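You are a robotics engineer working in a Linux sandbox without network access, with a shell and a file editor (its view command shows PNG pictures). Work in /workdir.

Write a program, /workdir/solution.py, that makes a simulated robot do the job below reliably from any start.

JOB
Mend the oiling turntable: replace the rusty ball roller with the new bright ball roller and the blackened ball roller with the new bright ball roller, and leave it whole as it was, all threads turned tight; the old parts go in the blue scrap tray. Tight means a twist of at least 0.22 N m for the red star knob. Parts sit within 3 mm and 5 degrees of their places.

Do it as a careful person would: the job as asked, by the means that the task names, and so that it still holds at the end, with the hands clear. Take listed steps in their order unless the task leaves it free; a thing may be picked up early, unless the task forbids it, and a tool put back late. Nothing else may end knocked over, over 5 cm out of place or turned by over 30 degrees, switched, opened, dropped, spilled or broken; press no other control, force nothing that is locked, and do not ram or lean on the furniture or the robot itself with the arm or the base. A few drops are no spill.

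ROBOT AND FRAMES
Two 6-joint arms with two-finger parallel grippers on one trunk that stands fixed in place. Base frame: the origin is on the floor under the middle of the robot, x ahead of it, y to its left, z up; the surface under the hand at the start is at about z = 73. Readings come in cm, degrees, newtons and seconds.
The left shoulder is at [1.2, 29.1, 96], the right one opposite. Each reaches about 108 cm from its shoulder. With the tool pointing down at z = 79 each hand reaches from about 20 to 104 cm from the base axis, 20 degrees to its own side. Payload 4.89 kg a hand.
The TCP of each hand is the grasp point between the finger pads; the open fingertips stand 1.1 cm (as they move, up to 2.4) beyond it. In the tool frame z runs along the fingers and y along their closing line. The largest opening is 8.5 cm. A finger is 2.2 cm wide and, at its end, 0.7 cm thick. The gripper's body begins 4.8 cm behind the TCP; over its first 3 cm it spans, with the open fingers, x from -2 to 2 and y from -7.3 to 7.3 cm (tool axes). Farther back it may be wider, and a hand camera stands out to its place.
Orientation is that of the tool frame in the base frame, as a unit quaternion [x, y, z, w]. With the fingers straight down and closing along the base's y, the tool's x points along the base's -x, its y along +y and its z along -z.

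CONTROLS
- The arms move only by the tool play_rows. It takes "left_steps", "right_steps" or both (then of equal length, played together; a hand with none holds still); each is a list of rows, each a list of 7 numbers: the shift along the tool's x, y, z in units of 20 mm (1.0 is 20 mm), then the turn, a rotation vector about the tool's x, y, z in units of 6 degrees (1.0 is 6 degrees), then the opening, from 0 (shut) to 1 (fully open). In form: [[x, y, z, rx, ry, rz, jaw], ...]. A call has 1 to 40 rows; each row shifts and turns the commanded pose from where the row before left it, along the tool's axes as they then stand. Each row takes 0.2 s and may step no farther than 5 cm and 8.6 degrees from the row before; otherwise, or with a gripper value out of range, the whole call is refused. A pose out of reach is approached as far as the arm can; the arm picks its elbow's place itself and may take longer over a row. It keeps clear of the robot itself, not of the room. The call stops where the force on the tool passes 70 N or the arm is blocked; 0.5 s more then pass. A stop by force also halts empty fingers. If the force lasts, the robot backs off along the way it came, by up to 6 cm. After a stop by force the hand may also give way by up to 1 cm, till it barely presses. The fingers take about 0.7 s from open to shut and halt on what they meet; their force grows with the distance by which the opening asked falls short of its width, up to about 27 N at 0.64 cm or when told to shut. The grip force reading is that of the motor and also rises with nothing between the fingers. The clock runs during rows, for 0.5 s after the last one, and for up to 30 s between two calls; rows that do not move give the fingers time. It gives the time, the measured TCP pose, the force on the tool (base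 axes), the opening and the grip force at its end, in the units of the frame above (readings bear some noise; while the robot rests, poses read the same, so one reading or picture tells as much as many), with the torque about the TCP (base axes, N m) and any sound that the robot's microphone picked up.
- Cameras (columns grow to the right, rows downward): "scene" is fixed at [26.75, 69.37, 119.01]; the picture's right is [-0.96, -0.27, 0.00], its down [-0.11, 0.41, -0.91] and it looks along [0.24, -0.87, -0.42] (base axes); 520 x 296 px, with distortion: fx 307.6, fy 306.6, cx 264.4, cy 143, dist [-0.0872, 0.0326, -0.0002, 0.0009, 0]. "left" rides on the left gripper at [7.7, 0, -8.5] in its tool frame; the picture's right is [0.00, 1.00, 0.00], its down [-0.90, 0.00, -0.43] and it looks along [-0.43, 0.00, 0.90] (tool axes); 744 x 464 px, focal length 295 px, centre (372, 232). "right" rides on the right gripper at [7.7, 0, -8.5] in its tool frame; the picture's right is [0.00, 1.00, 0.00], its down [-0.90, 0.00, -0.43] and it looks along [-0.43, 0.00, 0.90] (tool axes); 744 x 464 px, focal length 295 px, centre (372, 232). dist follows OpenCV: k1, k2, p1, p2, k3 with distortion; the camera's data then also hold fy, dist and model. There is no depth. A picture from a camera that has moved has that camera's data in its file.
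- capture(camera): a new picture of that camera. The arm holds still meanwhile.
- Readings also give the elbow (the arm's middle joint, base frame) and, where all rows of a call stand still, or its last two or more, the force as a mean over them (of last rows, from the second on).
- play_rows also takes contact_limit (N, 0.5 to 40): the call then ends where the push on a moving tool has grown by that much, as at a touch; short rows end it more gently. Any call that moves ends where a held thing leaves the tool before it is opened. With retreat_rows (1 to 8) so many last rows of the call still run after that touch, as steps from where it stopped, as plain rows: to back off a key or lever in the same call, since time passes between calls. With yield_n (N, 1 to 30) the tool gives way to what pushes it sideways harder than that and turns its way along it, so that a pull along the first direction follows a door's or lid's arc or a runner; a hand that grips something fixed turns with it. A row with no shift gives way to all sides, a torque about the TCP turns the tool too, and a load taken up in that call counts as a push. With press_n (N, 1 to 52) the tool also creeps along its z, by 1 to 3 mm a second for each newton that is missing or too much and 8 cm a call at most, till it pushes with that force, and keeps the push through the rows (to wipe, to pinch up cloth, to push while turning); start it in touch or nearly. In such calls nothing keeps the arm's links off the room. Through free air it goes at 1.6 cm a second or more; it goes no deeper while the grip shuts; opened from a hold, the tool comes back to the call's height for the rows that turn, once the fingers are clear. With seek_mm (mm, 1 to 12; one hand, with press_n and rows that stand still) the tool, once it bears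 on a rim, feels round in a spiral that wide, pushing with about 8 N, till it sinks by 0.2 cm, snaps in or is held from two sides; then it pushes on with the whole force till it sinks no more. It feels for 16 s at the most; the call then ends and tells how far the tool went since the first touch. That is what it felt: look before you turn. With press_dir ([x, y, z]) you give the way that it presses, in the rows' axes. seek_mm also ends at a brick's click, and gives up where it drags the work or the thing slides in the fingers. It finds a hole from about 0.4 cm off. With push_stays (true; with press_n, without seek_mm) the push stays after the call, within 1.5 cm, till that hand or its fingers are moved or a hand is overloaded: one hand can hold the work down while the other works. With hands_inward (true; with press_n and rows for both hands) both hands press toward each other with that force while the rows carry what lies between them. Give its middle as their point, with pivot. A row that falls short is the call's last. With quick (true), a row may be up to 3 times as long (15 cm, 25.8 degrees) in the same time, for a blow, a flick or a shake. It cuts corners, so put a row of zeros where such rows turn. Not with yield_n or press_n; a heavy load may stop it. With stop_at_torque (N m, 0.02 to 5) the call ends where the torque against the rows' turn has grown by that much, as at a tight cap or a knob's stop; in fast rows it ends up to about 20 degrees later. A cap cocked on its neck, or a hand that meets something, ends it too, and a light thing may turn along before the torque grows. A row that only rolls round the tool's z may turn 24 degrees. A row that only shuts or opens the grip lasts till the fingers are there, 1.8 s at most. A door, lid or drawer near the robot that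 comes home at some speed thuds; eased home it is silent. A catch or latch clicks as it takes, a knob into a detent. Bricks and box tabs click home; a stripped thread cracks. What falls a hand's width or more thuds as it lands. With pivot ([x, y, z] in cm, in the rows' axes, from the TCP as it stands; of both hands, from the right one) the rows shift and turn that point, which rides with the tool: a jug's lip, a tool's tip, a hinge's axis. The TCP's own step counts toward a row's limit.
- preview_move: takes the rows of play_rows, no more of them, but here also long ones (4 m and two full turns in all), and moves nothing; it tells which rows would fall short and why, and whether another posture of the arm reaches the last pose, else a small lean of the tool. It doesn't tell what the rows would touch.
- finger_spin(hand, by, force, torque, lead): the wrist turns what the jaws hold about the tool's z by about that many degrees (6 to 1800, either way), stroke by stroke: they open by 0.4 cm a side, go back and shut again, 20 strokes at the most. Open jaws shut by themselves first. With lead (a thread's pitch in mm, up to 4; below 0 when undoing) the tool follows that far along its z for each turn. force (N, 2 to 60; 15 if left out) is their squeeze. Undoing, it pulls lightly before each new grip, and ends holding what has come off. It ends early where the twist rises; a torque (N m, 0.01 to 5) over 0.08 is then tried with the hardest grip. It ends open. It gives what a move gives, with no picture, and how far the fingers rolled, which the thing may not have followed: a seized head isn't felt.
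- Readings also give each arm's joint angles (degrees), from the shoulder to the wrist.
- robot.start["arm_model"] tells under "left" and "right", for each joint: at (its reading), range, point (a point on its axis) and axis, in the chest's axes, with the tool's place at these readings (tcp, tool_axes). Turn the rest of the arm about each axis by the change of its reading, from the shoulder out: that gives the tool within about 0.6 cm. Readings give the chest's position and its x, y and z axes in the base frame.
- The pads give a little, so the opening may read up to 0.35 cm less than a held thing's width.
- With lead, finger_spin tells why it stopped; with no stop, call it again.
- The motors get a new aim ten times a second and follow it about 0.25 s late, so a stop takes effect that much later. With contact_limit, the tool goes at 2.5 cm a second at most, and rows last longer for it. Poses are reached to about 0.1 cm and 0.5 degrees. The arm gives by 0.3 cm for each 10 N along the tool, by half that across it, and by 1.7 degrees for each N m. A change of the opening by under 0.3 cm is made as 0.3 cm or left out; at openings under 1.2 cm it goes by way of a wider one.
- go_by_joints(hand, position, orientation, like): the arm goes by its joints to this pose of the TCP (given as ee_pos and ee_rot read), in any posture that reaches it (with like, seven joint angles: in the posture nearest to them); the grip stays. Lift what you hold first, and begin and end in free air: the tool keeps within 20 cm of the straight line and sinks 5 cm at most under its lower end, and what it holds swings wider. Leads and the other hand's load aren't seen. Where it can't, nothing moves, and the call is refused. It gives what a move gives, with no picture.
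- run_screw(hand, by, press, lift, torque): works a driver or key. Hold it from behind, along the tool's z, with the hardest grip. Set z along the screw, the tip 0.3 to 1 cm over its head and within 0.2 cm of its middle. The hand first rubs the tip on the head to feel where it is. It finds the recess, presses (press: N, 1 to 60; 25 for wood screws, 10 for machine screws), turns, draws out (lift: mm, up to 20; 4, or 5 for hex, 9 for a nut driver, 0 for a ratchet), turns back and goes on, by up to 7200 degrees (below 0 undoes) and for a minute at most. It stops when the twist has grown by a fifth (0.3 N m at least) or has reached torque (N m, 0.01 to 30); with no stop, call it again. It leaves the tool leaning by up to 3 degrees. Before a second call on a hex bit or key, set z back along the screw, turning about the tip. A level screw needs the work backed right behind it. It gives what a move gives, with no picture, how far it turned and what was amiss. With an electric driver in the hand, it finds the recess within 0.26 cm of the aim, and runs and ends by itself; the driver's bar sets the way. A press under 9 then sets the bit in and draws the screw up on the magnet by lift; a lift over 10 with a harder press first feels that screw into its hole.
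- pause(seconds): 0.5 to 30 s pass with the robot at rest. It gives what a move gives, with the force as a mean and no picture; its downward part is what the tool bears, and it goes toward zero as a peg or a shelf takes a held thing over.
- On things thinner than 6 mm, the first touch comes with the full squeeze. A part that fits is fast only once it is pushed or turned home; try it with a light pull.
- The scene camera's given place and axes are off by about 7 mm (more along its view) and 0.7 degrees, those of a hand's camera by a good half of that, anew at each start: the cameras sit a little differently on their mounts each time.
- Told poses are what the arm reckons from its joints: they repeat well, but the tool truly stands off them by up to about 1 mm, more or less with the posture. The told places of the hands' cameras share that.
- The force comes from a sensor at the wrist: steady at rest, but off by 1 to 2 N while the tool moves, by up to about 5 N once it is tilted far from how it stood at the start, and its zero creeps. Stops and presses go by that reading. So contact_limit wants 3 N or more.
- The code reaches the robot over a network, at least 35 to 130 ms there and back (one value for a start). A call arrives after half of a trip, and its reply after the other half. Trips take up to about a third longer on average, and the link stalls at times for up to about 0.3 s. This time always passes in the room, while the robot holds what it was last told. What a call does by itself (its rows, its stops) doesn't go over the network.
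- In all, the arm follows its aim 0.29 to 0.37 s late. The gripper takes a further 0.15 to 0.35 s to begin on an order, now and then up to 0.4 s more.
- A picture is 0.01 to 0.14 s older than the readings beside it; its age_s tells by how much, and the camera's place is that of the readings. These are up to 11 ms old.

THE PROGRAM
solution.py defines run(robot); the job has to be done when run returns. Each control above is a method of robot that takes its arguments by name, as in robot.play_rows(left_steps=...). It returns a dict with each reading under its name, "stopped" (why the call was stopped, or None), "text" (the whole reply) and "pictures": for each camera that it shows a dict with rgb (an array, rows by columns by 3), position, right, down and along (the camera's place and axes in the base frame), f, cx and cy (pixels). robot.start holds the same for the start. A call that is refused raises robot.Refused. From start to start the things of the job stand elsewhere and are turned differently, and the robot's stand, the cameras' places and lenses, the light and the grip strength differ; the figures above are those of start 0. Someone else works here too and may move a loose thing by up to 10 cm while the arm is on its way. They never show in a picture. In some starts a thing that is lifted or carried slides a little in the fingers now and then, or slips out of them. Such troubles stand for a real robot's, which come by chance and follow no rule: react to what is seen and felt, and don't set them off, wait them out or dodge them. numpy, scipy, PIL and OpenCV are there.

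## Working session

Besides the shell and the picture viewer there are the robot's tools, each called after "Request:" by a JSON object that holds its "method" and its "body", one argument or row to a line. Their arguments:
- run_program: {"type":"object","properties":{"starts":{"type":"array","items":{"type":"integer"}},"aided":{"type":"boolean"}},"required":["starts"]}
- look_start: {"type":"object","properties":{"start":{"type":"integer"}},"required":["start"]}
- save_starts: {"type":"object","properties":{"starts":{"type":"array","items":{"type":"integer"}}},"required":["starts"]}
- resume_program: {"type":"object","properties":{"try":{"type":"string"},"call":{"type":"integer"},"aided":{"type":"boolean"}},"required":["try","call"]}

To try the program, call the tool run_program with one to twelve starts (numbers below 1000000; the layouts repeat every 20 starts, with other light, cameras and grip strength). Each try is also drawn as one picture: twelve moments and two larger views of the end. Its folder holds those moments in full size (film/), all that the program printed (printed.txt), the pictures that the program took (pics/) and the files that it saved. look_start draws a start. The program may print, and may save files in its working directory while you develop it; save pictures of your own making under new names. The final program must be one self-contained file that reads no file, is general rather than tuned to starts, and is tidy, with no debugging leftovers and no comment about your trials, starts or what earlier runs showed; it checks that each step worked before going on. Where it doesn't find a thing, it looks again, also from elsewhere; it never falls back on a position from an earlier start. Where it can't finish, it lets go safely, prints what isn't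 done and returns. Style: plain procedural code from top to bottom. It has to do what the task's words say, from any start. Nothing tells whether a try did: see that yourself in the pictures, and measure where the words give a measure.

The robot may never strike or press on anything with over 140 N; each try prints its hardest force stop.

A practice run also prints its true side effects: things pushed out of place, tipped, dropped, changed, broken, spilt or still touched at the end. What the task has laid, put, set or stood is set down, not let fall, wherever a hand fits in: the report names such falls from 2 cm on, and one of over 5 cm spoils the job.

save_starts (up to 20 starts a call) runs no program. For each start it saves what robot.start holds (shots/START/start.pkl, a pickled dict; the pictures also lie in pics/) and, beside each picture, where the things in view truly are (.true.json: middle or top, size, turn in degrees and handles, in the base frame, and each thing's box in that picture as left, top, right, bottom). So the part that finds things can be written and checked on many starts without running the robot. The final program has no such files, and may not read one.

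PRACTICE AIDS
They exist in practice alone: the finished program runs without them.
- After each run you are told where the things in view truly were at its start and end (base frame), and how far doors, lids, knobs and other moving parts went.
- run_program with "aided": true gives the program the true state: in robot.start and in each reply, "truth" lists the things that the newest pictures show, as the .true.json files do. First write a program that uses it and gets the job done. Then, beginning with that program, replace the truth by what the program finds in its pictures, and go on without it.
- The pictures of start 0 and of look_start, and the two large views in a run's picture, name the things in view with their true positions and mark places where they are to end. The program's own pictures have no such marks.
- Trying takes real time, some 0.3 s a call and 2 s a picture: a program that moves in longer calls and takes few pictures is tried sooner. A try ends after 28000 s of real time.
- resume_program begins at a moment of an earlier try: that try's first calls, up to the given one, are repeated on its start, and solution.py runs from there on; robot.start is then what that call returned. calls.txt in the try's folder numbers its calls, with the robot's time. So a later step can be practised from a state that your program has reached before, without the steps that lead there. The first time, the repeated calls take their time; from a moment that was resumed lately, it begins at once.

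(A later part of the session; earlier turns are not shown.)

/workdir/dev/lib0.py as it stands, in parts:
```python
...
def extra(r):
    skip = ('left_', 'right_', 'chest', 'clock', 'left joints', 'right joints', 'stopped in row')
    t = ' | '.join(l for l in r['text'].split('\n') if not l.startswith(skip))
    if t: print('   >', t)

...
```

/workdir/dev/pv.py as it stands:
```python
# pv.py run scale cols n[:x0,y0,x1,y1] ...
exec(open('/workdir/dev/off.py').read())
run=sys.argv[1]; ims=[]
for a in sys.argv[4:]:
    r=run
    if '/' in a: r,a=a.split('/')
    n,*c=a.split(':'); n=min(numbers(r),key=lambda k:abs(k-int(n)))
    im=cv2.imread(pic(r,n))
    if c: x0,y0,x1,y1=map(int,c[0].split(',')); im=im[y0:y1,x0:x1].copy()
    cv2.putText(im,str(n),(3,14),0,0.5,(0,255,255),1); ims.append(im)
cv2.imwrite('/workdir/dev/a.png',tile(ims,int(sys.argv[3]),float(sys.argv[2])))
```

Request:
{"method": "run_program", "body": {
  "starts": [74,94,58,59,78,79,73,64],
  "aided": true
}}

```text
start 74: the program ran to its end; ended at 290 s after 193 calls; force stops 0; side effects: turn disc is still touched; picture: runs/024_start74/film.png
truly, at the start (base frame, cm): turntable base middle [43.3, -5.2, 77.6], turned -88.0 degrees; bright ball roller middle [26.7, -27.8, 75.0], turned -78.0 degrees; bright ball roller middle [36.2, -24.6, 74.4], turned -70.0 degrees; turntable disc middle [43.3, -5.2, 80.8], turned -88.0 degrees; wide washer middle [43.3, -5.2, 81.1], turned -88.0 degrees; red star knob middle [43.3, -5.2, 82.4], turned -88.0 degrees; turntable leaflet middle [66.0, -4.0, 86.3], turned -89.0 degrees; yellow duster middle [52.0, -46.4, 75.8], its own corners [[49.4, -43.5, 73.9], [52.6, -54.3, 73.7], [51.2, -43.4, 78.1], [53.3, -37.4, 76.5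]], 18% lying open; finishing box leaflet middle [74.4, -54.5, 86.3], turned -90.0 degrees; blue scrap tray middle [36.1, 18.9, 74.5], turned -73.0 degrees; wax brush middle [33.5, -39.5, 78.3], turned -90.0 degrees
truly, at the end (base frame, cm): turntable base middle [43.3, -5.2, 77.6], turned -88.0 degrees; bright ball roller middle [26.7, -27.8, 75.0], turned -78.0 degrees; bright ball roller middle [41.4, -11.7, 75.9], turned -88.0 degrees; bright ball roller middle [36.2, -24.6, 74.4], turned -70.0 degrees; bright ball roller middle [48.7, -1.0, 75.9], turned -88.0 degrees; bright ball roller middle [41.0, 1.2, 75.9], turned -88.0 degrees; turntable disc middle [49.9, 24.9, 79.6], turned -87.0 degrees; brass bush middle [50.1, 25.0, 77.0], turned -87.0 degrees; wide washer middle [29.9, -16.8, 73.2], turned -62.0 degrees; red star knob middle [46.8, -22.4, 74.0], turned -105.0 degrees; rusty ball roller middle [36.5, -5.4, 75.9], turned -88.0 degrees; blackened ball roller middle [49.0, -9.0, 75.9], turned -88.0 degrees; turn scrap top [36.1, 18.9, 73.4], turned -73.0 degrees; blue scrap tray middle [36.1, 18.9, 74.5], turned -73.0 degrees; folded green t-shirt middle [66.9, 48.6, 75.9], turned -89.0 degrees; folded green t-shirt middle [68.6, 49.1, 73.9], turned -91.0 degrees
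Trying again: the knob left the fingers.
Trying again: the disc met something on its way down.
Stopped because there is no room on the bench for the disc. Not done: take off the disc; find the worn rollers; replace the rusty roller; replace the blackened roller; put back the disc; put back the washer; screw the knob tight.
The hand could not be cleared because there is no room on the bench for the disc.

start 94: the program ran to its end; ended at 299 s after 209 calls; force stops 0; side effects: turn disc is still touched; picture: runs/024_start94/film.png
truly, at the start (base frame, cm): turntable base middle [43.3, -5.2, 77.6], turned -88.0 degrees; bright ball roller middle [26.7, -27.8, 75.0], turned -78.0 degrees; bright ball roller middle [36.2, -24.6, 74.4], turned -70.0 degrees; turntable disc middle [43.3, -5.2, 80.8], turned -88.0 degrees; wide washer middle [43.3, -5.2, 81.1], turned -88.0 degrees; red star knob middle [43.3, -5.2, 82.4], turned -88.0 degrees; turn scrap top [36.1, 18.9, 73.4], turned -73.0 degrees; yellow duster middle [52.0, -46.4, 75.8], its own corners [[49.4, -43.5, 73.9], [52.6, -54.3, 73.7], [51.2, -43.4, 78.1], [53.3, -37.4, 76.5]], 18% lying open; finishing box leaflet middle [74.4, -54.5, 86.3], turned -90.0 degrees; turntable leaflet middle [66.0, -4.0, 86.3], turned -89.0 degrees; wax brush middle [33.5, -39.5, 78.3], turned -90.0 degrees; folded green t-shirt middle [66.8, 48.6, 75.9], turned -89.0 degrees; folded green t-shirt middle [68.5, 49.1, 73.9], turned -91.0 degrees; red stain bottle middle [33.5, -46.7, 77.0], turned -90.0 degrees; finishing box middle [51.0, -55.5, 75.0], turned -90.0 degrees
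truly, at the end (base frame, cm): turntable base middle [43.3, -5.2, 77.6], turned -88.0 degrees; bright ball roller middle [26.7, -27.8, 75.0], turned -78.0 degrees; bright ball roller middle [41.4, -11.7, 75.9], turned -88.0 degrees; bright ball roller middle [36.2, -24.6, 74.4], turned -70.0 degrees; bright ball roller middle [48.7, -1.0, 75.9], turned -88.0 degrees; bright ball roller middle [41.0, 1.2, 75.9], turned -88.0 degrees; turntable disc middle [49.6, 24.9, 78.9], turned -84.0 degrees; brass bush middle [50.3, 25.3, 76.4], turned -84.0 degrees; wide washer middle [30.0, -16.8, 73.2], turned -8.0 degrees; red star knob middle [47.2, -22.4, 74.0], turned -158.0 degrees; rusty ball roller middle [36.5, -5.4, 75.9], turned -88.0 degrees; blackened ball roller middle [49.0, -9.0, 75.9], turned -88.0 degrees; turn scrap top [36.1, 18.9, 73.4], turned -73.0 degrees; blue scrap tray middle [36.1, 18.9, 74.5], turned -73.0 degrees; folded green t-shirt middle [66.9, 48.6, 75.9], turned -89.0 degrees; folded green t-shirt middle [68.6, 49.1, 73.9], turned -91.0 degrees
Trying again: the knob left the fingers.
Trying again: the disc met something on its way down.
Stopped because there is no room on the bench for the disc. Not done: take off the disc; find the worn rollers; replace the rusty roller; replace the blackened roller; put back the disc; put back the washer; screw the knob tight.
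The hand could not be cleared because there is no room on the bench for the disc.

start 58: the program ran to its end; ended at 692 s after 479 calls; force stops 0; side effects: none; picture: runs/024_start58/film.png
truly, at the start (base frame, cm): turntable base middle [46.4, -8.9, 77.6], turned -97.0 degrees; bright ball roller middle [28.5, -23.4, 75.0], turned -92.0 degrees; bright ball roller middle [43.5, -15.0, 75.9], turned -97.0 degrees; bright ball roller middle [35.2, -26.3, 74.4], turned -16.0 degrees; turntable disc middle [46.4, -8.9, 80.8], turned -97.0 degrees; brass bush middle [46.4, -8.9, 78.3], turned -97.0 degrees; wide washer middle [46.4, -8.9, 81.1], turned -97.0 degrees; red star knob middle [46.4, -8.9, 82.4], turned -97.0 degrees; finishing box leaflet middle [74.4, -54.5, 86.3], turned -90.0 degrees; yellow duster middle [52.0, -46.4, 75.8], its own corners [[49.4, -43.5, 73.9], [52.6, -54.3, 73.7], [51.2, -43.4, 78.1], [53.3, -37.4, 76.5]], 18% lying open; turntable leaflet middle [73.0, -6.2, 86.3], turned -92.0 degrees; wax brush middle [33.5, -39.5, 78.3], turned -90.0 degrees; finishing box middle [51.0, -55.5, 75.0], turned -90.0 degrees; blue scrap tray middle [31.3, 11.9, 74.5], turned -102.0 degrees; red stain bottle middle [33.5, -46.7, 77.0], turned -90.0 degrees; pale drawer middle [28.5, -5.0, 77.4], turned -83.0 degrees
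truly, at the end (base frame, cm): turntable base middle [46.4, -9.0, 77.6], turned -83.0 degrees; bright ball roller middle [45.2, -15.7, 75.9], turned -83.0 degrees; turntable disc middle [46.5, -8.9, 80.8], turned -95.0 degrees; brass bush middle [46.4, -8.9, 78.3], turned -99.0 degrees; wide washer middle [46.4, -9.1, 81.1], turned -88.0 degrees; red star knob middle [46.4, -9.0, 82.4], turned -11.0 degrees; rusty ball roller middle [31.7, 14.2, 74.8], turned -32.0 degrees; blackened ball roller middle [30.9, 9.9, 74.8], turned -174.0 degrees; turn scrap top [31.3, 11.9, 73.4], turned -102.0 degrees; pale drawer middle [28.5, -5.0, 77.4], turned -83.0 degrees; turntable leaflet middle [73.0, -6.2, 86.3], turned -92.0 degrees; blue scrap tray middle [31.3, 11.9, 74.5], turned -102.0 degrees; spare roller holder middle [28.4, -26.2, 73.9], turned -92.0 degrees; wax brush middle [33.5, -39.5, 78.3], turned -90.0 degrees
Trying again: the knob left the fingers.
The turntable is mended; the knob took a twist of at least 0.30 N m.

start 59: the program ran to its end; ended at 735 s after 490 calls; force stops 0; side effects: none; picture: runs/024_start59/film.png
truly, at the start (base frame, cm): turntable base middle [54.1, -14.2, 77.6], turned -81.0 degrees; bright ball roller middle [35.0, -20.4, 75.0], turned -123.0 degrees; bright ball roller middle [31.9, -25.1, 75.0], turned -123.0 degrees; turntable disc middle [54.1, -14.2, 80.8], turned -81.0 degrees; brass bush middle [54.1, -14.2, 78.3], turned -81.0 degrees; wide washer middle [54.1, -14.2, 81.1], turned -81.0 degrees; red star knob middle [54.1, -14.2, 82.4], turned -81.0 degrees; turn scrap top [41.1, 19.0, 73.4], turned -63.0 degrees; finishing box leaflet middle [79.4, -49.5, 86.3], turned -90.0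 degrees; yellow duster middle [57.0, -41.4, 75.8], its own corners [[54.4, -38.5, 73.9], [57.6, -49.3, 73.7], [56.2, -38.5, 78.1], [58.3, -32.4, 76.5]], 18% lying open; finishing box middle [56.0, -50.5, 75.0], turned -90.0 degrees; wax brush middle [38.5, -34.5, 78.3], turned -90.0 degrees; turntable leaflet middle [78.7, 2.3, 86.3], turned -94.0 degrees; blue scrap tray middle [41.1, 19.0, 74.5], turned -63.0 degrees; red stain bottle middle [38.5, -41.7, 77.0], turned -90.0 degrees; pale drawer middle [33.5, 0.0, 77.4], turned -83.0 degrees
truly, at the end (base frame, cm): turntable base middle [54.0, -14.3, 77.6], turned -77.0 degrees; turntable disc middle [53.9, -14.4, 80.8], turned -82.0 degrees; wide washer middle [54.0, -14.3, 81.1], turned -107.0 degrees; red star knob middle [54.0, -14.3, 82.4], turned -8.0 degrees; rusty ball roller middle [40.0, 20.9, 74.8], turned -137.0 degrees; blackened ball roller middle [42.1, 17.0, 74.8], turned -137.0 degrees; turn scrap top [41.1, 19.0, 73.4], turned -63.0 degrees; turntable leaflet middle [78.7, 2.3, 86.3], turned -94.0 degrees; pale drawer middle [33.5, 0.0, 77.4], turned -83.0 degrees; spare roller holder middle [33.5, -22.7, 73.9], turned -123.0 degrees; wax brush middle [38.5, -34.5, 78.3], turned -90.0 degrees; yellow duster middle [57.0, -41.4, 75.8], its own corners [[54.4, -38.5, 73.9], [57.6, -49.3, 73.7], [56.2, -38.5, 78.1], [58.3, -32.4, 76.5]], 18% lying open; blue scrap tray middle [41.1, 19.0, 74.5], turned -63.0 degrees; red stain bottle middle [38.5, -41.7, 77.0], turned -90.0 degrees; black stain bottle middle [31.0, -38.1, 77.0], turned -90.0 degrees
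Trying again: the knob left the fingers.
The turntable is mended; the knob took a twist of at least 0.30 N m.

start 78: the program ran to its end; ended at 710 s after 479 calls; force stops 0; side effects: none; picture: runs/024_start78/film.png
truly, at the start (base frame, cm): turntable base middle [46.4, -8.9, 77.6], turned -97.0 degrees; bright ball roller middle [28.5, -23.4, 75.0], turned -92.0 degrees; bright ball roller middle [43.5, -15.1, 75.9], turned -97.0 degrees; bright ball roller middle [35.1, -26.3, 74.4], turned -16.0 degrees; turntable disc middle [46.4, -8.9, 80.8], turned -97.0 degrees; brass bush middle [46.4, -8.9, 78.3], turned -97.0 degrees; wide washer middle [46.4, -8.9, 81.1], turned -97.0 degrees; red star knob middle [46.4, -8.9, 82.4], turned -97.0 degrees; finishing box leaflet middle [74.4, -54.5, 86.3], turned -90.0 degrees; yellow duster middle [52.0, -46.4, 75.8], its own corners [[49.4, -43.5, 73.9], [52.6, -54.3, 73.7], [51.2, -43.5, 78.1], [53.3, -37.4, 76.5]], 18% lying open; turntable leaflet middle [73.0, -6.2, 86.3], turned -92.0 degrees; finishing box middle [51.0, -55.5, 75.0], turned -90.0 degrees; wax brush middle [33.5, -39.5, 78.3], turned -90.0 degrees; red stain bottle middle [33.5, -46.7, 77.0], turned -90.0 degrees; cork block middle [33.5, -53.9, 76.5], turned -90.0 degrees; yellow oil bottle middle [33.5, -61.1, 77.8], turned -90.0 degrees
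truly, at the end (base frame, cm): turntable base middle [46.4, -8.9, 77.6], turned -91.0 degrees; bright ball roller middle [44.2, -15.4, 75.9], turned -91.0 degrees; turntable disc middle [46.3, -8.9, 80.8], turned -97.0 degrees; wide washer middle [46.4, -8.9, 81.1], turned -90.0 degrees; red star knob middle [46.4, -8.9, 82.4], turned -7.0 degrees; rusty ball roller middle [31.8, 14.0, 74.8], turned -20.0 degrees; blackened ball roller middle [30.8, 9.7, 74.8], turned -30.0 degrees; turn scrap top [31.3, 11.9, 73.4], turned -102.0 degrees; pale drawer middle [28.5, -5.0, 77.4], turned -83.0 degrees; turntable leaflet middle [73.0, -6.2, 86.3], turned -92.0 degrees; blue scrap tray middle [31.3, 11.9, 74.5], turned -102.0 degrees; spare roller holder middle [28.4, -26.2, 73.9], turned -92.0 degrees; wax brush middle [33.5, -39.5, 78.3], turned -90.0 degrees
Trying again: the knob left the fingers.
The turntable is mended; the knob took a twist of at least 0.30 N m.

start 79: the program ran to its end; ended at 711 s after 480 calls; force stops 0; side effects: none; picture: runs/024_start79/film.png
truly, at the start (base frame, cm): turntable base middle [54.1, -14.2, 77.6], turned -81.0 degrees; bright ball roller middle [35.0, -20.4, 75.0], turned -123.0 degrees; bright ball roller middle [53.0, -20.9, 75.9], turned -81.0 degrees; bright ball roller middle [31.9, -25.1, 75.0], turned -123.0 degrees; turntable disc middle [54.1, -14.2, 80.8], turned -81.0 degrees; brass bush middle [54.1, -14.2, 78.3], turned -81.0 degrees; wide washer middle [54.1, -14.2, 81.1], turned -81.0 degrees; red star knob middle [54.1, -14.2, 82.4], turned -81.0 degrees; turn scrap top [41.1, 19.0, 73.4], turned -63.0 degrees; yellow duster middle [57.0, -41.4, 75.8], its own corners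 [[54.4, -38.5, 73.9], [57.6, -49.3, 73.7], [56.2, -38.5, 78.1], [58.3, -32.4, 76.5]], 18% lying open; finishing box leaflet middle [79.4, -49.5, 86.3], turned -90.0 degrees; finishing box middle [56.0, -50.5, 75.0], turned -90.0 degrees; turntable leaflet middle [78.7, 2.3, 86.3], turned -94.0 degrees; wax brush middle [38.5, -34.5, 78.3], turned -90.0 degrees; blue scrap tray middle [41.1, 19.0, 74.5], turned -63.0 degrees; red stain bottle middle [38.5, -41.7, 77.0], turned -90.0 degrees
truly, at the end (base frame, cm): turntable base middle [53.9, -14.2, 77.6], turned -73.0 degrees; bright ball roller middle [53.7, -21.0, 75.9], turned -74.0 degrees; bright ball roller middle [47.4, -16.2, 75.9], turned -124.0 degrees; turntable disc middle [53.9, -14.2, 80.8], turned -77.0 degrees; brass bush middle [53.9, -14.2, 78.3], turned -79.0 degrees; wide washer middle [53.9, -14.2, 81.1], turned -63.0 degrees; red star knob middle [53.9, -14.2, 82.4], turned -6.0 degrees; rusty ball roller middle [40.0, 21.0, 74.8], turned -105.0 degrees; blackened ball roller middle [41.9, 17.0, 74.8], turned -134.0 degrees; turn scrap top [41.1, 19.0, 73.4], turned -63.0 degrees; turntable leaflet middle [78.7, 2.3, 86.3], turned -94.0 degrees; pale drawer middle [33.5, 0.0, 77.4], turned -83.0 degrees; spare roller holder middle [33.4, -22.7, 73.9], turned -123.0 degrees; wax brush middle [38.5, -34.5, 78.3], turned -90.0 degrees; blue scrap tray middle [41.1, 19.0, 74.5], turned -63.0 degrees; yellow duster middle [57.0, -41.4, 75.8], its own corners [[54.4, -38.5, 73.9], [57.6, -49.3, 73.7], [56.2, -38.5, 78.1], [58.3, -32.4, 76.5]], 18% lying open
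Trying again: the knob left the fingers.
The turntable is mended; the knob took a twist of at least 0.30 N m.

start 73: the program ran to its end; ended at 764 s after 500 calls; force stops 0; side effects: none; picture: runs/024_start73/film.png
truly, at the start (base frame, cm): turntable base middle [47.6, -7.3, 77.6], turned -97.0 degrees; bright ball roller middle [28.7, -21.7, 75.0], turned -89.0 degrees; bright ball roller middle [44.8, -13.5, 75.9], turned -97.0 degrees; bright ball roller middle [31.5, -31.3, 74.4], turned -63.0 degrees; turntable disc middle [47.6, -7.3, 80.8], turned -97.0 degrees; brass bush middle [47.6, -7.3, 78.3], turned -97.0 degrees; wide washer middle [47.6, -7.3, 81.1], turned -97.0 degrees; red star knob middle [47.6, -7.3, 82.4], turned -97.0 degrees; finishing box leaflet middle [74.4, -54.5, 86.3], turned -90.0 degrees; turntable leaflet middle [70.8, -8.2, 86.3], turned -90.0 degrees; yellow duster middle [52.0, -46.4, 75.8], its own corners [[49.4, -43.5, 73.9], [52.6, -54.3, 73.7], [51.2, -43.4, 78.1], [53.3, -37.4, 76.5]], 18% lying open; wax brush middle [33.5, -39.5, 78.3], turned -90.0 degrees; finishing box middle [51.0, -55.5, 75.0], turned -90.0 degrees; blue scrap tray middle [27.1, 10.0, 74.5], turned -92.0 degrees
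truly, at the end (base frame, cm): turntable base middle [47.7, -7.4, 77.6], turned -97.0 degrees; bright ball roller middle [44.8, -13.6, 75.9], turned -97.0 degrees; turntable disc middle [47.7, -7.4, 80.8], turned -97.0 degrees; brass bush middle [47.7, -7.4, 78.3], turned -98.0 degrees; wide washer middle [47.7, -7.5, 81.1], turned -109.0 degrees; red star knob middle [47.7, -7.4, 82.4], turned -54.0 degrees; rusty ball roller middle [27.1, 12.3, 74.8], turned -37.0 degrees; blackened ball roller middle [27.0, 7.9, 74.8], turned -168.0 degrees; turn scrap top [27.1, 10.0, 73.4], turned -92.0 degrees; turntable leaflet middle [70.8, -8.2, 86.3], turned -90.0 degrees; pale drawer middle [28.5, -5.0, 77.4], turned -83.0 degrees; blue scrap tray middle [27.1, 10.0, 74.5], turned -92.0 degrees; spare roller holder middle [28.7, -24.5, 73.9], turned -89.0 degrees
Trying again: the knob left the fingers.
The turntable is mended; the knob took a twist of at least 0.30 N m.

start 64: the program ran to its end; ended at 602 s after 417 calls; force stops 0; side effects: fin brush tipped; fin black tipped; turn roller1 on the floor; fin black was pushed out of place; fin brush was pushed out of place; turn scrap was pushed out of place; picture: runs/024_start64/film.png
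truly, at the start (base frame, cm): turntable base middle [54.6, -24.4, 77.6], turned -82.0 degrees; bright ball roller middle [36.2, -36.7, 74.4], turned -95.0 degrees; bright ball roller middle [35.6, -27.9, 75.0], turned -80.0 degrees; turntable disc middle [54.6, -24.4, 80.8], turned -82.0 degrees; brass bush middle [54.6, -24.4, 78.3], turned -82.0 degrees; wide washer middle [54.6, -24.4, 81.1], turned -82.0 degrees; red star knob middle [54.6, -24.4, 82.4], turned -82.0 degrees; turn scrap top [44.6, 3.3, 73.4], turned -146.0 degrees; wax brush middle [38.5, -44.5, 78.3], turned -90.0 degrees; yellow duster middle [57.0, -51.4, 75.8], its own corners [[54.4, -48.5, 73.9], [57.6, -59.3, 73.7], [56.2, -48.4, 78.1], [58.3, -42.4, 76.5]], 18% lying open; red stain bottle middle [38.5, -51.7, 77.0], turned -90.0 degrees; cork block middle [38.5, -58.9, 76.5], turned -90.0 degrees; turntable leaflet middle [78.6, -10.1, 86.3], turned -94.0 degrees; black stain bottle middle [31.0, -48.1, 77.0], turned -90.0 degrees; blue scrap tray middle [44.6, 3.3, 74.5], turned -146.0 degrees; yellow oil bottle middle [38.5, -66.1, 77.8], turned -90.0 degrees
truly, at the end (base frame, cm): turntable base middle [54.5, -24.6, 77.6], turned -76.0 degrees; bright ball roller middle [53.9, -31.4, 75.9], turned -77.0 degrees; bright ball roller middle [35.6, -27.9, 75.0], turned -80.0 degrees; bright ball roller middle [58.9, -19.4, 75.9], turned -76.0 degrees; bright ball roller middle [51.0, -18.7, 76.1], turned -100.0 degrees; turntable disc middle [59.7, 16.8, 76.5], turned -78.0 degrees; brass bush middle [59.6, 16.8, 75.6], turned -78.0 degrees; wide washer middle [43.1, -11.6, 73.2], turned 125.0 degrees; red star knob middle [49.7, -6.9, 74.0], turned -118.0 degrees; rusty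 ball roller middle [29.5, 15.6, 74.8], turned -5.0 degrees; blackened ball roller middle [60.7, -27.2, 75.9], turned -77.0 degrees; turn scrap top [28.9, 13.4, 73.4], turned -102.0 degrees; black stain bottle middle [28.4, -31.9, 77.0], turned -171.0 degrees; spare roller holder middle [35.1, -25.1, 73.9], turned -80.0 degrees; wax brush middle [41.0, -39.4, 74.3], turned -21.0 degrees; pale drawer middle [34.4, -15.2, 77.4], turned -25.0 degrees
Trying again: the knob left the fingers.
Trying again: the first new roller left the fingers.
Trying again: a finger met something beside the first new roller.
Trying again: the hand did not get where it was sent.
Trying again: the hand did not get where it was sent.
Trying again: the first new roller met something on its way down.
Trying again: the first new roller met something on its way down.
Trying again: the first new roller met something on its way down.
Trying again: the first new roller met something on its way down.
Trying again: the first new roller met something on its way down.
Trying again: the first new roller met something on its way down.
Trying again: the first new roller met something on its way down.
Trying again: the first new roller met something on its way down.
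Stopped because the first new roller could not be brought to its place. Not done: replace the rusty roller; replace the blackened roller; put back the disc; put back the washer; screw the knob tight.
The hand could not be cleared because the first new roller met something on its way down.
```

```bash
cd /workdir && sed -n '/replace the rusty/,$p' runs/024_start64/log.txt | grep -vE "pocket |  tray " | sed -E 's/stopped in row/S/' | cut -c1-230 | sed -n '14,62p'
```

```text
 335.9 #233 let go rusty roller [46.49  4.64  0.64] p [46.55  4.67  4.42] F [0.2, -0.6, 0.7] Tz 0.02 gap 4.24 gf 0.1 J7 58.8 
 340.7 #238    spot rusty roller [46.49  4.64  0.34] score 0.96
 340.7 #238 FOUND rusty roller [46.51  4.62  0.37]  T [46.5, 4.6, 74.8] y-48.0 t0
 344.9 #242    measure (10.0, 2.63) [ 54.6  -24.39  -0.  ] moved [-0.01  0.02 -0.  ] score 0.79 share 0.64
 344.9 #242 BASE [ 54.6  -24.39  -0.  ] -23.75 ['soot', 'steel', 'steel', None, 'steel'] T [54.6, -24.4, 77.6] y-78.0 t0
 348.5 #246    spot first new roller [ 36.17 -36.63   0.  ] score 0.8
 348.5 #246 FOUND first new roller [ 36.24 -36.61  -0.09]  T [36.2, -36.7, 74.4] y-95.0 t0
 348.5 #247 attitude first new roller -50.0 0.0 room 2.46
 355.3 #251    measure (1.4, 2.22) [ 36.2  -36.63  -0.09] moved [-0.04 -0.01 -0.  ] score 0.85 share 0.91
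 359.3 #254 closed first new roller p [ 36.24 -36.59   3.63] F [0.4, -0.4, 0.2] Tz 0.01 gap 2.8 gf 43.0 J7 9.6 
 359.3 #255 HOLD first new roller score 0.73 fixed [-0.06  0.05  0.  ] 0.79 loose [-0.1  -0.    0.07] -1.1 0.8 offset [-0.04  0.    3.72] T [7.1  5.09 2.99] t0 
 361.4 #256 STOP S 6 (left hand): the held thing left the tool; the commanded pose is now the measured one p [ 36.22 -36.62  10.96] F [0.1, -0.5, 0.1] Tz -0.01 gap 0.0 gf 35.3 J7 9.8 stopped in row 6 (left hand): the held thing le
 361.4 #256 MISHAP the first new roller left the fingers p [ 36.22 -36.62  10.96] F [0.1, -0.5, 0.1] Tz -0.01 gap 0.0 gf 35.3 J7 9.8 S 6 (left hand): the held thing left the tool; the comman
 368.6 #263    spot first new roller [ 37.74 -38.62   0.6 ] score 0.04
 368.6 #263    rough [(0.04, [36.0, -39.7, 5.5])]
 372.2 #267    spot first new roller [ 38.78 -44.98   8.  ] score 0.33
 376.4 #271    spot first new roller [ 38.54 -44.82   8.3 ] score 0.28
 376.4 #271    rough [(0.16, [39.2, -45.0, 1.5])]
 380.5 #276    pose 0.12 [ 38.04 -46.28   1.5 ] [ 0.11  0.75 -0.65]
 380.5 #276    rough [(0.2, [31.3, -48.1, 1.5]), (0.19, [48.5, -25.7, 1.3]), (0.0, [23.6, -27.1, 1.4]), (0.14, [42.4, -46.9, 1.0])]
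 393.6 #281    spot first new roller [ 32.57 -49.15   0.88] score 0.29
 393.6 #281    rough [(0.21, [31.1, -47.8, 1.4])]
 397.7 #286    pose 0.19 [ 31.2  -47.97   1.45] [ 0.44  0.67 -0.6 ]
 397.7 #286 FOUND first new roller [ 31.2  -47.97  -0.26] [ 0.44  0.67 -0.6 ] T [35.6, -27.9, 75.0] y-80.0 t0
 397.7 #287 attitude first new roller 56.53 -45.0 room 0.25
 407.6 #290 MISHAP a finger met something beside the first new roller p [ 32.87 -45.52   6.76] F [3.3, -0.6, 2.7] Tz -0.29 gap 4.35 gf 0.0 J7 118.0 S 21 (left hand): the force on the tool changed by as muc
 415.4 #297    spot first new roller [ 32.64 -49.33   0.6 ] score 0.3
 415.4 #297    rough [(0.21, [31.1, -47.7, 1.4])]
 419.4 #302    pose 0.19 [ 31.18 -47.74   1.63] [ 0.44  0.75 -0.49]
 419.4 #302 FOUND first new roller [ 31.18 -47.74  -0.08] [ 0.44  0.75 -0.49] T [35.6, -27.9, 75.0] y-80.0 t0
 419.4 #303 attitude first new roller -120.55 33.0 room 0.0
 432.4 #308 closed first new roller p [ 31.72 -46.91   3.19] F [2.8, -0.5, 2.5] Tz -0.18 gap 2.95 gf 43.2 J7 -58.0 
 435.6 #310 spot first new roller [35.6 16.8] free 10.98
 438.9 #312 SHORT [ 32.12 -46.13  16.05] clock: 438.9 | left_ee_pos: [32.06, -45.8, 86.57] | left_ee_rot: [0.867, 0.498, -0.001, 0.005] | left_force: [0.3, -0.9, -1.1] | left_torque: [0.15, 0.03, 0.03] | left_finger_gap: 2.95 | le
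 438.9 #312 MISHAP the hand did not get where it was sent p [ 32.06 -45.8   13.58] F [0.3, -0.9, -1.1] Tz 0.03 gap 2.95 gf 42.2 J7 -55.2 
 438.9 #312 spot first new roller [ 42.8 -34.4] free 5.38
 441.2 #314 SHORT [ 32.06 -45.8   16.05] clock: 441.2 | left_ee_pos: [32.05, -45.54, 88.18] | left_ee_rot: [0.869, 0.495, -0.001, 0.005] | left_force: [-0.1, -0.4, -1.2] | left_torque: [0.08, -0.01, 0.01] | left_finger_gap: 2.95 |
 441.2 #314 MISHAP the hand did not get where it was sent p [ 32.05 -45.54  15.19] F [-0.1, -0.4, -1.2] Tz 0.01 gap 2.95 gf 43.2 J7 -55.7 
 441.2 #314 spot first new roller [ 42.8 -34.4] free 5.38
 444.6 #316 carried first new roller p [ 42.76 -34.29  16.1 ] F [-0.1, -1.0, 0.1] Tz 0.02 gap 2.95 gf 42.3 J7 -65.6 
 444.6 #317 attitude first new roller -120.0 3.96 room 2.05
 453.0 #321 set down first new roller 3.16 p [ 42.87 -34.39   6.72] F [0.7, -0.4, 1.4] Tz 0.01 gap 2.95 gf 42.5 J7 -65.6 S 4 (left hand): the force on the tool changed by as much
 453.0 #321 MISHAP the first new roller met something on its way down p [ 42.87 -34.39   6.72] F [0.7, -0.4, 1.4] Tz 0.01 gap 2.95 gf 42.5 J7 -65.6 S 4 (left hand): the force on the tool changed by as much
 453.0 #321 spot first new roller [ 62.4 -10. ] free 5.44
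 459.1 #323 carried first new roller p [ 62.46 -10.03  13.87] F [0.3, -0.6, -0.2] Tz 0.02 gap 2.95 gf 42.7 J7 -88.9 
 459.1 #324 attitude first new roller -30.0 3.96 room 2.0
 468.8 #329 set down first new roller 0.52 p [62.29 -9.89  4.08] F [0.6, -0.7, 1.1] Tz 0.01 gap 2.95 gf 43.0 J7 2.7 S 8 (left hand): the force on the tool changed by as much
 470.1 #330 let go first new roller [62.34 -9.99  0.52] p [62.29 -9.89  4.08] F [0.6, -0.5, 0.5] Tz 0.02 gap 4.24 gf 0.1 J7 2.7 
 477.2 #337    spot first new roller [64.26 -9.91  1.12] score 0.08
```

View /workdir/runs/024_start64/film.png

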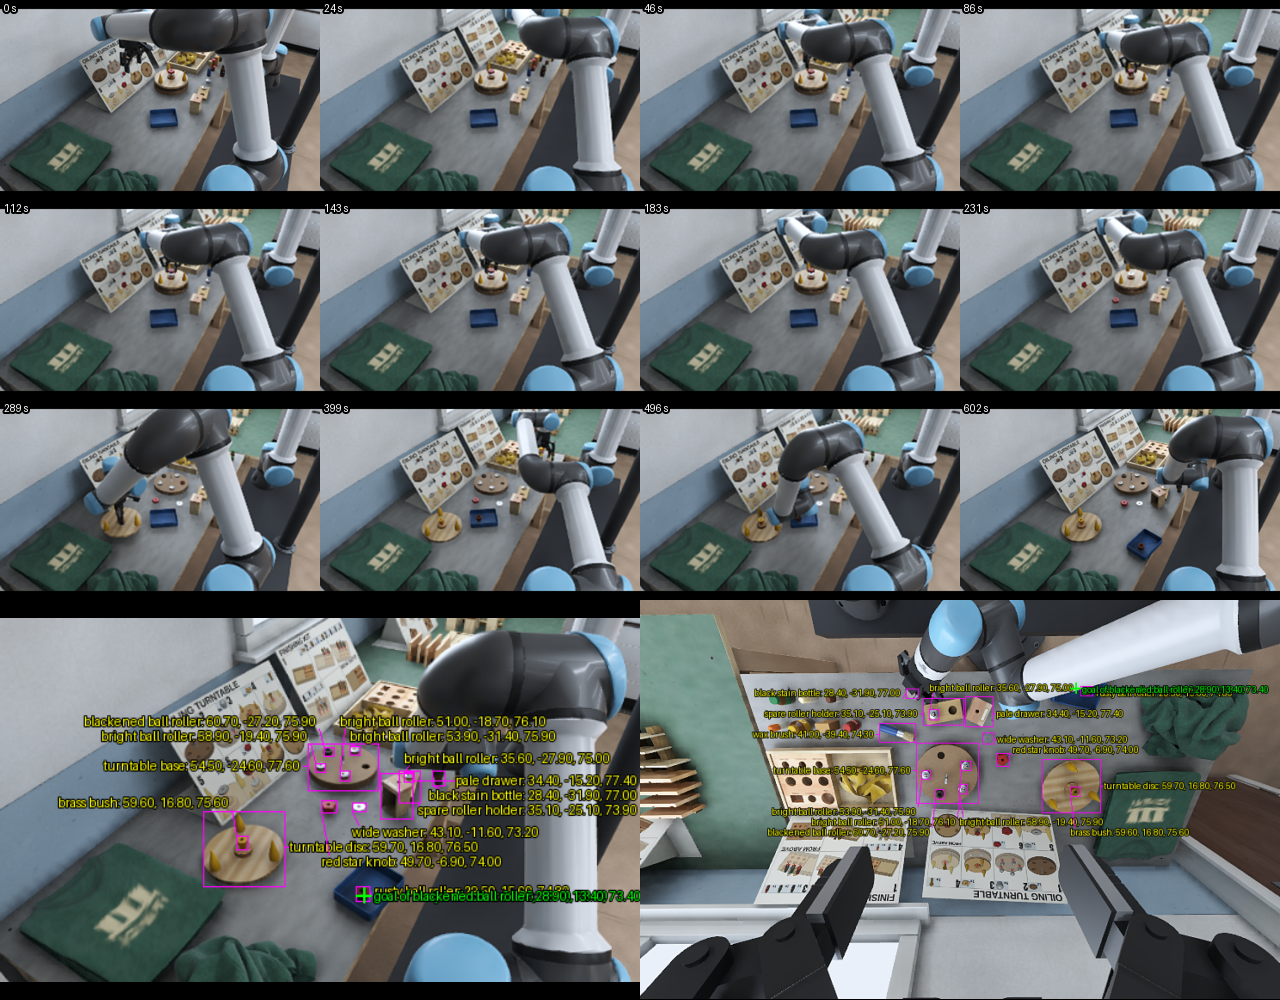

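```bash
cd /workdir && python3 dev/pv.py 024_start64 0.62 3 255 260 262 265 267 280; sed -n '/FOUND first new roller \[ 31.18/,$p' runs/024_start64/log.txt | grep -E "FOUND|MISHAP|closed|attitude" | cut -c1-150 | sed -n '7,24p'
```

```text
 453.0 #321 MISHAP the first new roller met something on its way down p [ 42.87 -34.39   6.72] F [0.7, -0.4, 1.4] Tz 0.01 gap 2.95 gf 42.5 J7 -65.6 st
 459.1 #324 attitude first new roller -30.0 3.96 room 2.0
 482.5 #342 FOUND first new roller [ 61.24 -11.63  -0.21] [-0.72  0.69 -0.07] T [59.1, -19.4, 75.9] y-78.0 t0
 482.5 #343 attitude first new roller 136.04 -45.0 room 0.7
 497.3 #348 closed first new roller p [ 60.36 -10.79   2.8 ] F [0.9, -1.3, -1.1] Tz 0.06 gap 3.04 gf 42.4 J7 170.4 
 506.4 #353 attitude first new roller 100.0 33.0 room 7.86
 512.5 #358 MISHAP the first new roller met something on its way down p [35.81 15.78  8.72] F [-0.2, 0.0, 1.7] Tz 0.01 gap 2.95 gf 42.6 J7 140.2 stopp
 518.5 #361 attitude first new roller 0.0 33.0 room 2.16
 527.9 #367 MISHAP the first new roller met something on its way down p [ 61.36 -10.04   8.7 ] F [-0.3, -1.5, -0.8] Tz 0.16 gap 2.95 gf 42.8 J7 34.2 s
 534.1 #370 attitude first new roller 0.0 33.0 room 2.64
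 539.6 #374 MISHAP the first new roller met something on its way down p [ 34.11 -36.4    8.25] F [-1.1, -1.3, -1.3] Tz 0.13 gap 3.04 gf 42.9 J7 65.8 s
 546.1 #377 attitude first new roller 0.0 33.0 room 2.11
 551.4 #381 MISHAP the first new roller met something on its way down p [59.75 -1.98  8.21] F [-0.6, -1.5, -1.1] Tz 0.14 gap 2.95 gf 42.6 J7 29.5 stop
 556.3 #384 attitude first new roller -170.0 33.0 room 1.22
 566.4 #390 MISHAP the first new roller met something on its way down p [ 42.22 -17.87   8.23] F [1.5, -0.9, 4.3] Tz -0.08 gap 2.95 gf 43.0 J7 -135.9 
 569.9 #393 attitude first new roller -40.0 33.0 room 2.05
 579.4 #399 MISHAP the first new roller met something on its way down p [47.24 -6.53  8.4 ] F [0.8, -1.4, 0.1] Tz 0.06 gap 2.93 gf 42.4 J7 -2.7 stoppe
 583.2 #402 attitude first new roller -40.0 33.0 room 2.7
```

View /workdir/dev/a.png

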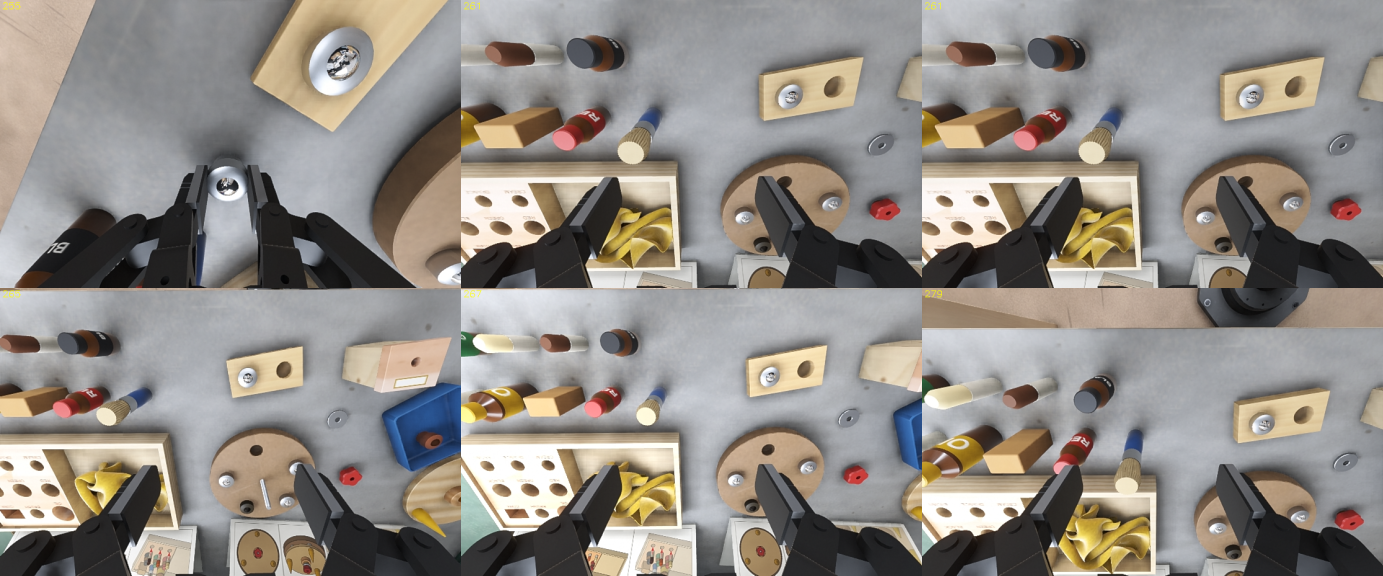

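```bash
cd /workdir && cat dev/exp.sh dev/exp_head.py | head -40; sed -n 249,257p runs/024_start64/calls.txt; grep -h -A3 "left the fingers" runs/016_start*/log.txt runs/022_start207/log.txt | cut -c1-150; grep -l "left the" runs/01[46]_start*/log.txt runs/01[46]_start*/printed.txt
```

```text
#!/bin/bash
# exp.sh file : solution.py = library + experiment
cd /workdir; cat src/[a-x]_*.py dev/exp_head.py $1 > solution.py; python3 -c "import solution" && echo ok

def mk(robot, mount, bench, stud, grey, opening=0.0):
    job = SimpleNamespace(robot=robot, last=robot.start, opening=opening, yaw=0.0, pitch=0.0, held=None,
                          bench=bench, mount=np.r_[mount[:3], np.array(mount[3:]) / 100], places={}, poles={}, blocked_yaws=[], pocket_angle=0.0, sound=[], twist=0.0, calls=0)
    job.stud = np.r_[stud, 0.0]; job.grey = np.array(grey)
    if 'left_ee_pos' not in job.last:
        job.last = robot.pause(seconds=0.5)
    job.yaw = heading(job)
    return job
def yaws(job):
    look(job)
    return ' '.join('%s %s %s' % (t['name'][-5:], t['centre'], t['yaw']) for t in job.truth if t['name'] in ('red star knob', 'turntable base'))
249 351.2 s play_rows
250 355.3 s play_rows
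251 355.3 s capture
252 356.5 s play_rows
253 358.0 s play_rows
254 359.3 s play_rows
255 359.3 s capture
256 361.4 s play_rows
257 362.7 s play_rows
 327.2 #253 MISHAP the blackened roller left the fingers p [53.53 -3.68 13.64] F [-0.4, 0.1, -0.5] Tz 0.0 gap 0.0 gf 25.7 J7 32.2 stopped in row 6 (le
 332.8 #259    spot blackened roller [54.01 -4.48  0.6 ] score 0.56
 332.8 #259 FOUND blackened roller [53.89 -4.42  0.9 ] share 0.5 T [53.6, -4.2, 76.6] y-101.0 t29
 336.8 #263 tray [37.07 23.02] [12.93  9.9 ] 65.38 T [37.1, 22.9, 74.5] y-114.0 t0
--
 533.6 #401 MISHAP the first new roller left the fingers p [ 34.67 -17.26   9.05] F [-0.3, 0.4, 0.4] Tz -0.01 gap 0.0 gf 27.4 J7 52.3 stopped in row 5
 540.1 #407    spot first new roller [ 34.27 -18.78   0.  ] score 0.16
 543.4 #411    spot first new roller [ 47.31 -10.98   2.5 ] score 0.36
 549.1 #415    spot first new roller [ 47.41 -10.24   2.8 ] score 0.38
--
 403.8 #288 MISHAP the second new roller left the fingers p [ 29.67 -15.05  10.51] F [-1.2, -0.3, 0.3] Tz -0.01 gap 0.0 gf 26.4 J7 -24.9 stopped in ro
 411.1 #295    spot second new roller [ 29.83 -15.21   0.6 ] score 0.82
 411.1 #295 FOUND second new roller [ 29.85 -15.18   0.5 ]  T -
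 411.1 #296 attitude second new roller -80.0 0.0 room 1.07
--
 468.6 #338 MISHAP the disc left the fingers p [45.67 10.73 12.74] F [-0.7, 0.2, -0.9] Tz 0.01 gap 0.75 gf 2.1 J7 -57.2 stopped in row 7 (left hand): 
 476.2 #345    spot disc [45.87 10.53  0.  ] score 0.66
 476.2 #345 FOUND disc [45.83 10.6  -0.1 ]  T -
 480.1 #349    measure (10.0, 2.63) [ 49.19 -10.78  -0.  ] moved [-0.01  0.01 -0.  ] score 0.75 share 0.71
runs/016_start28/log.txt
runs/016_start36/log.txt
runs/016_start28/printed.txt
runs/016_start36/printed.txt
```

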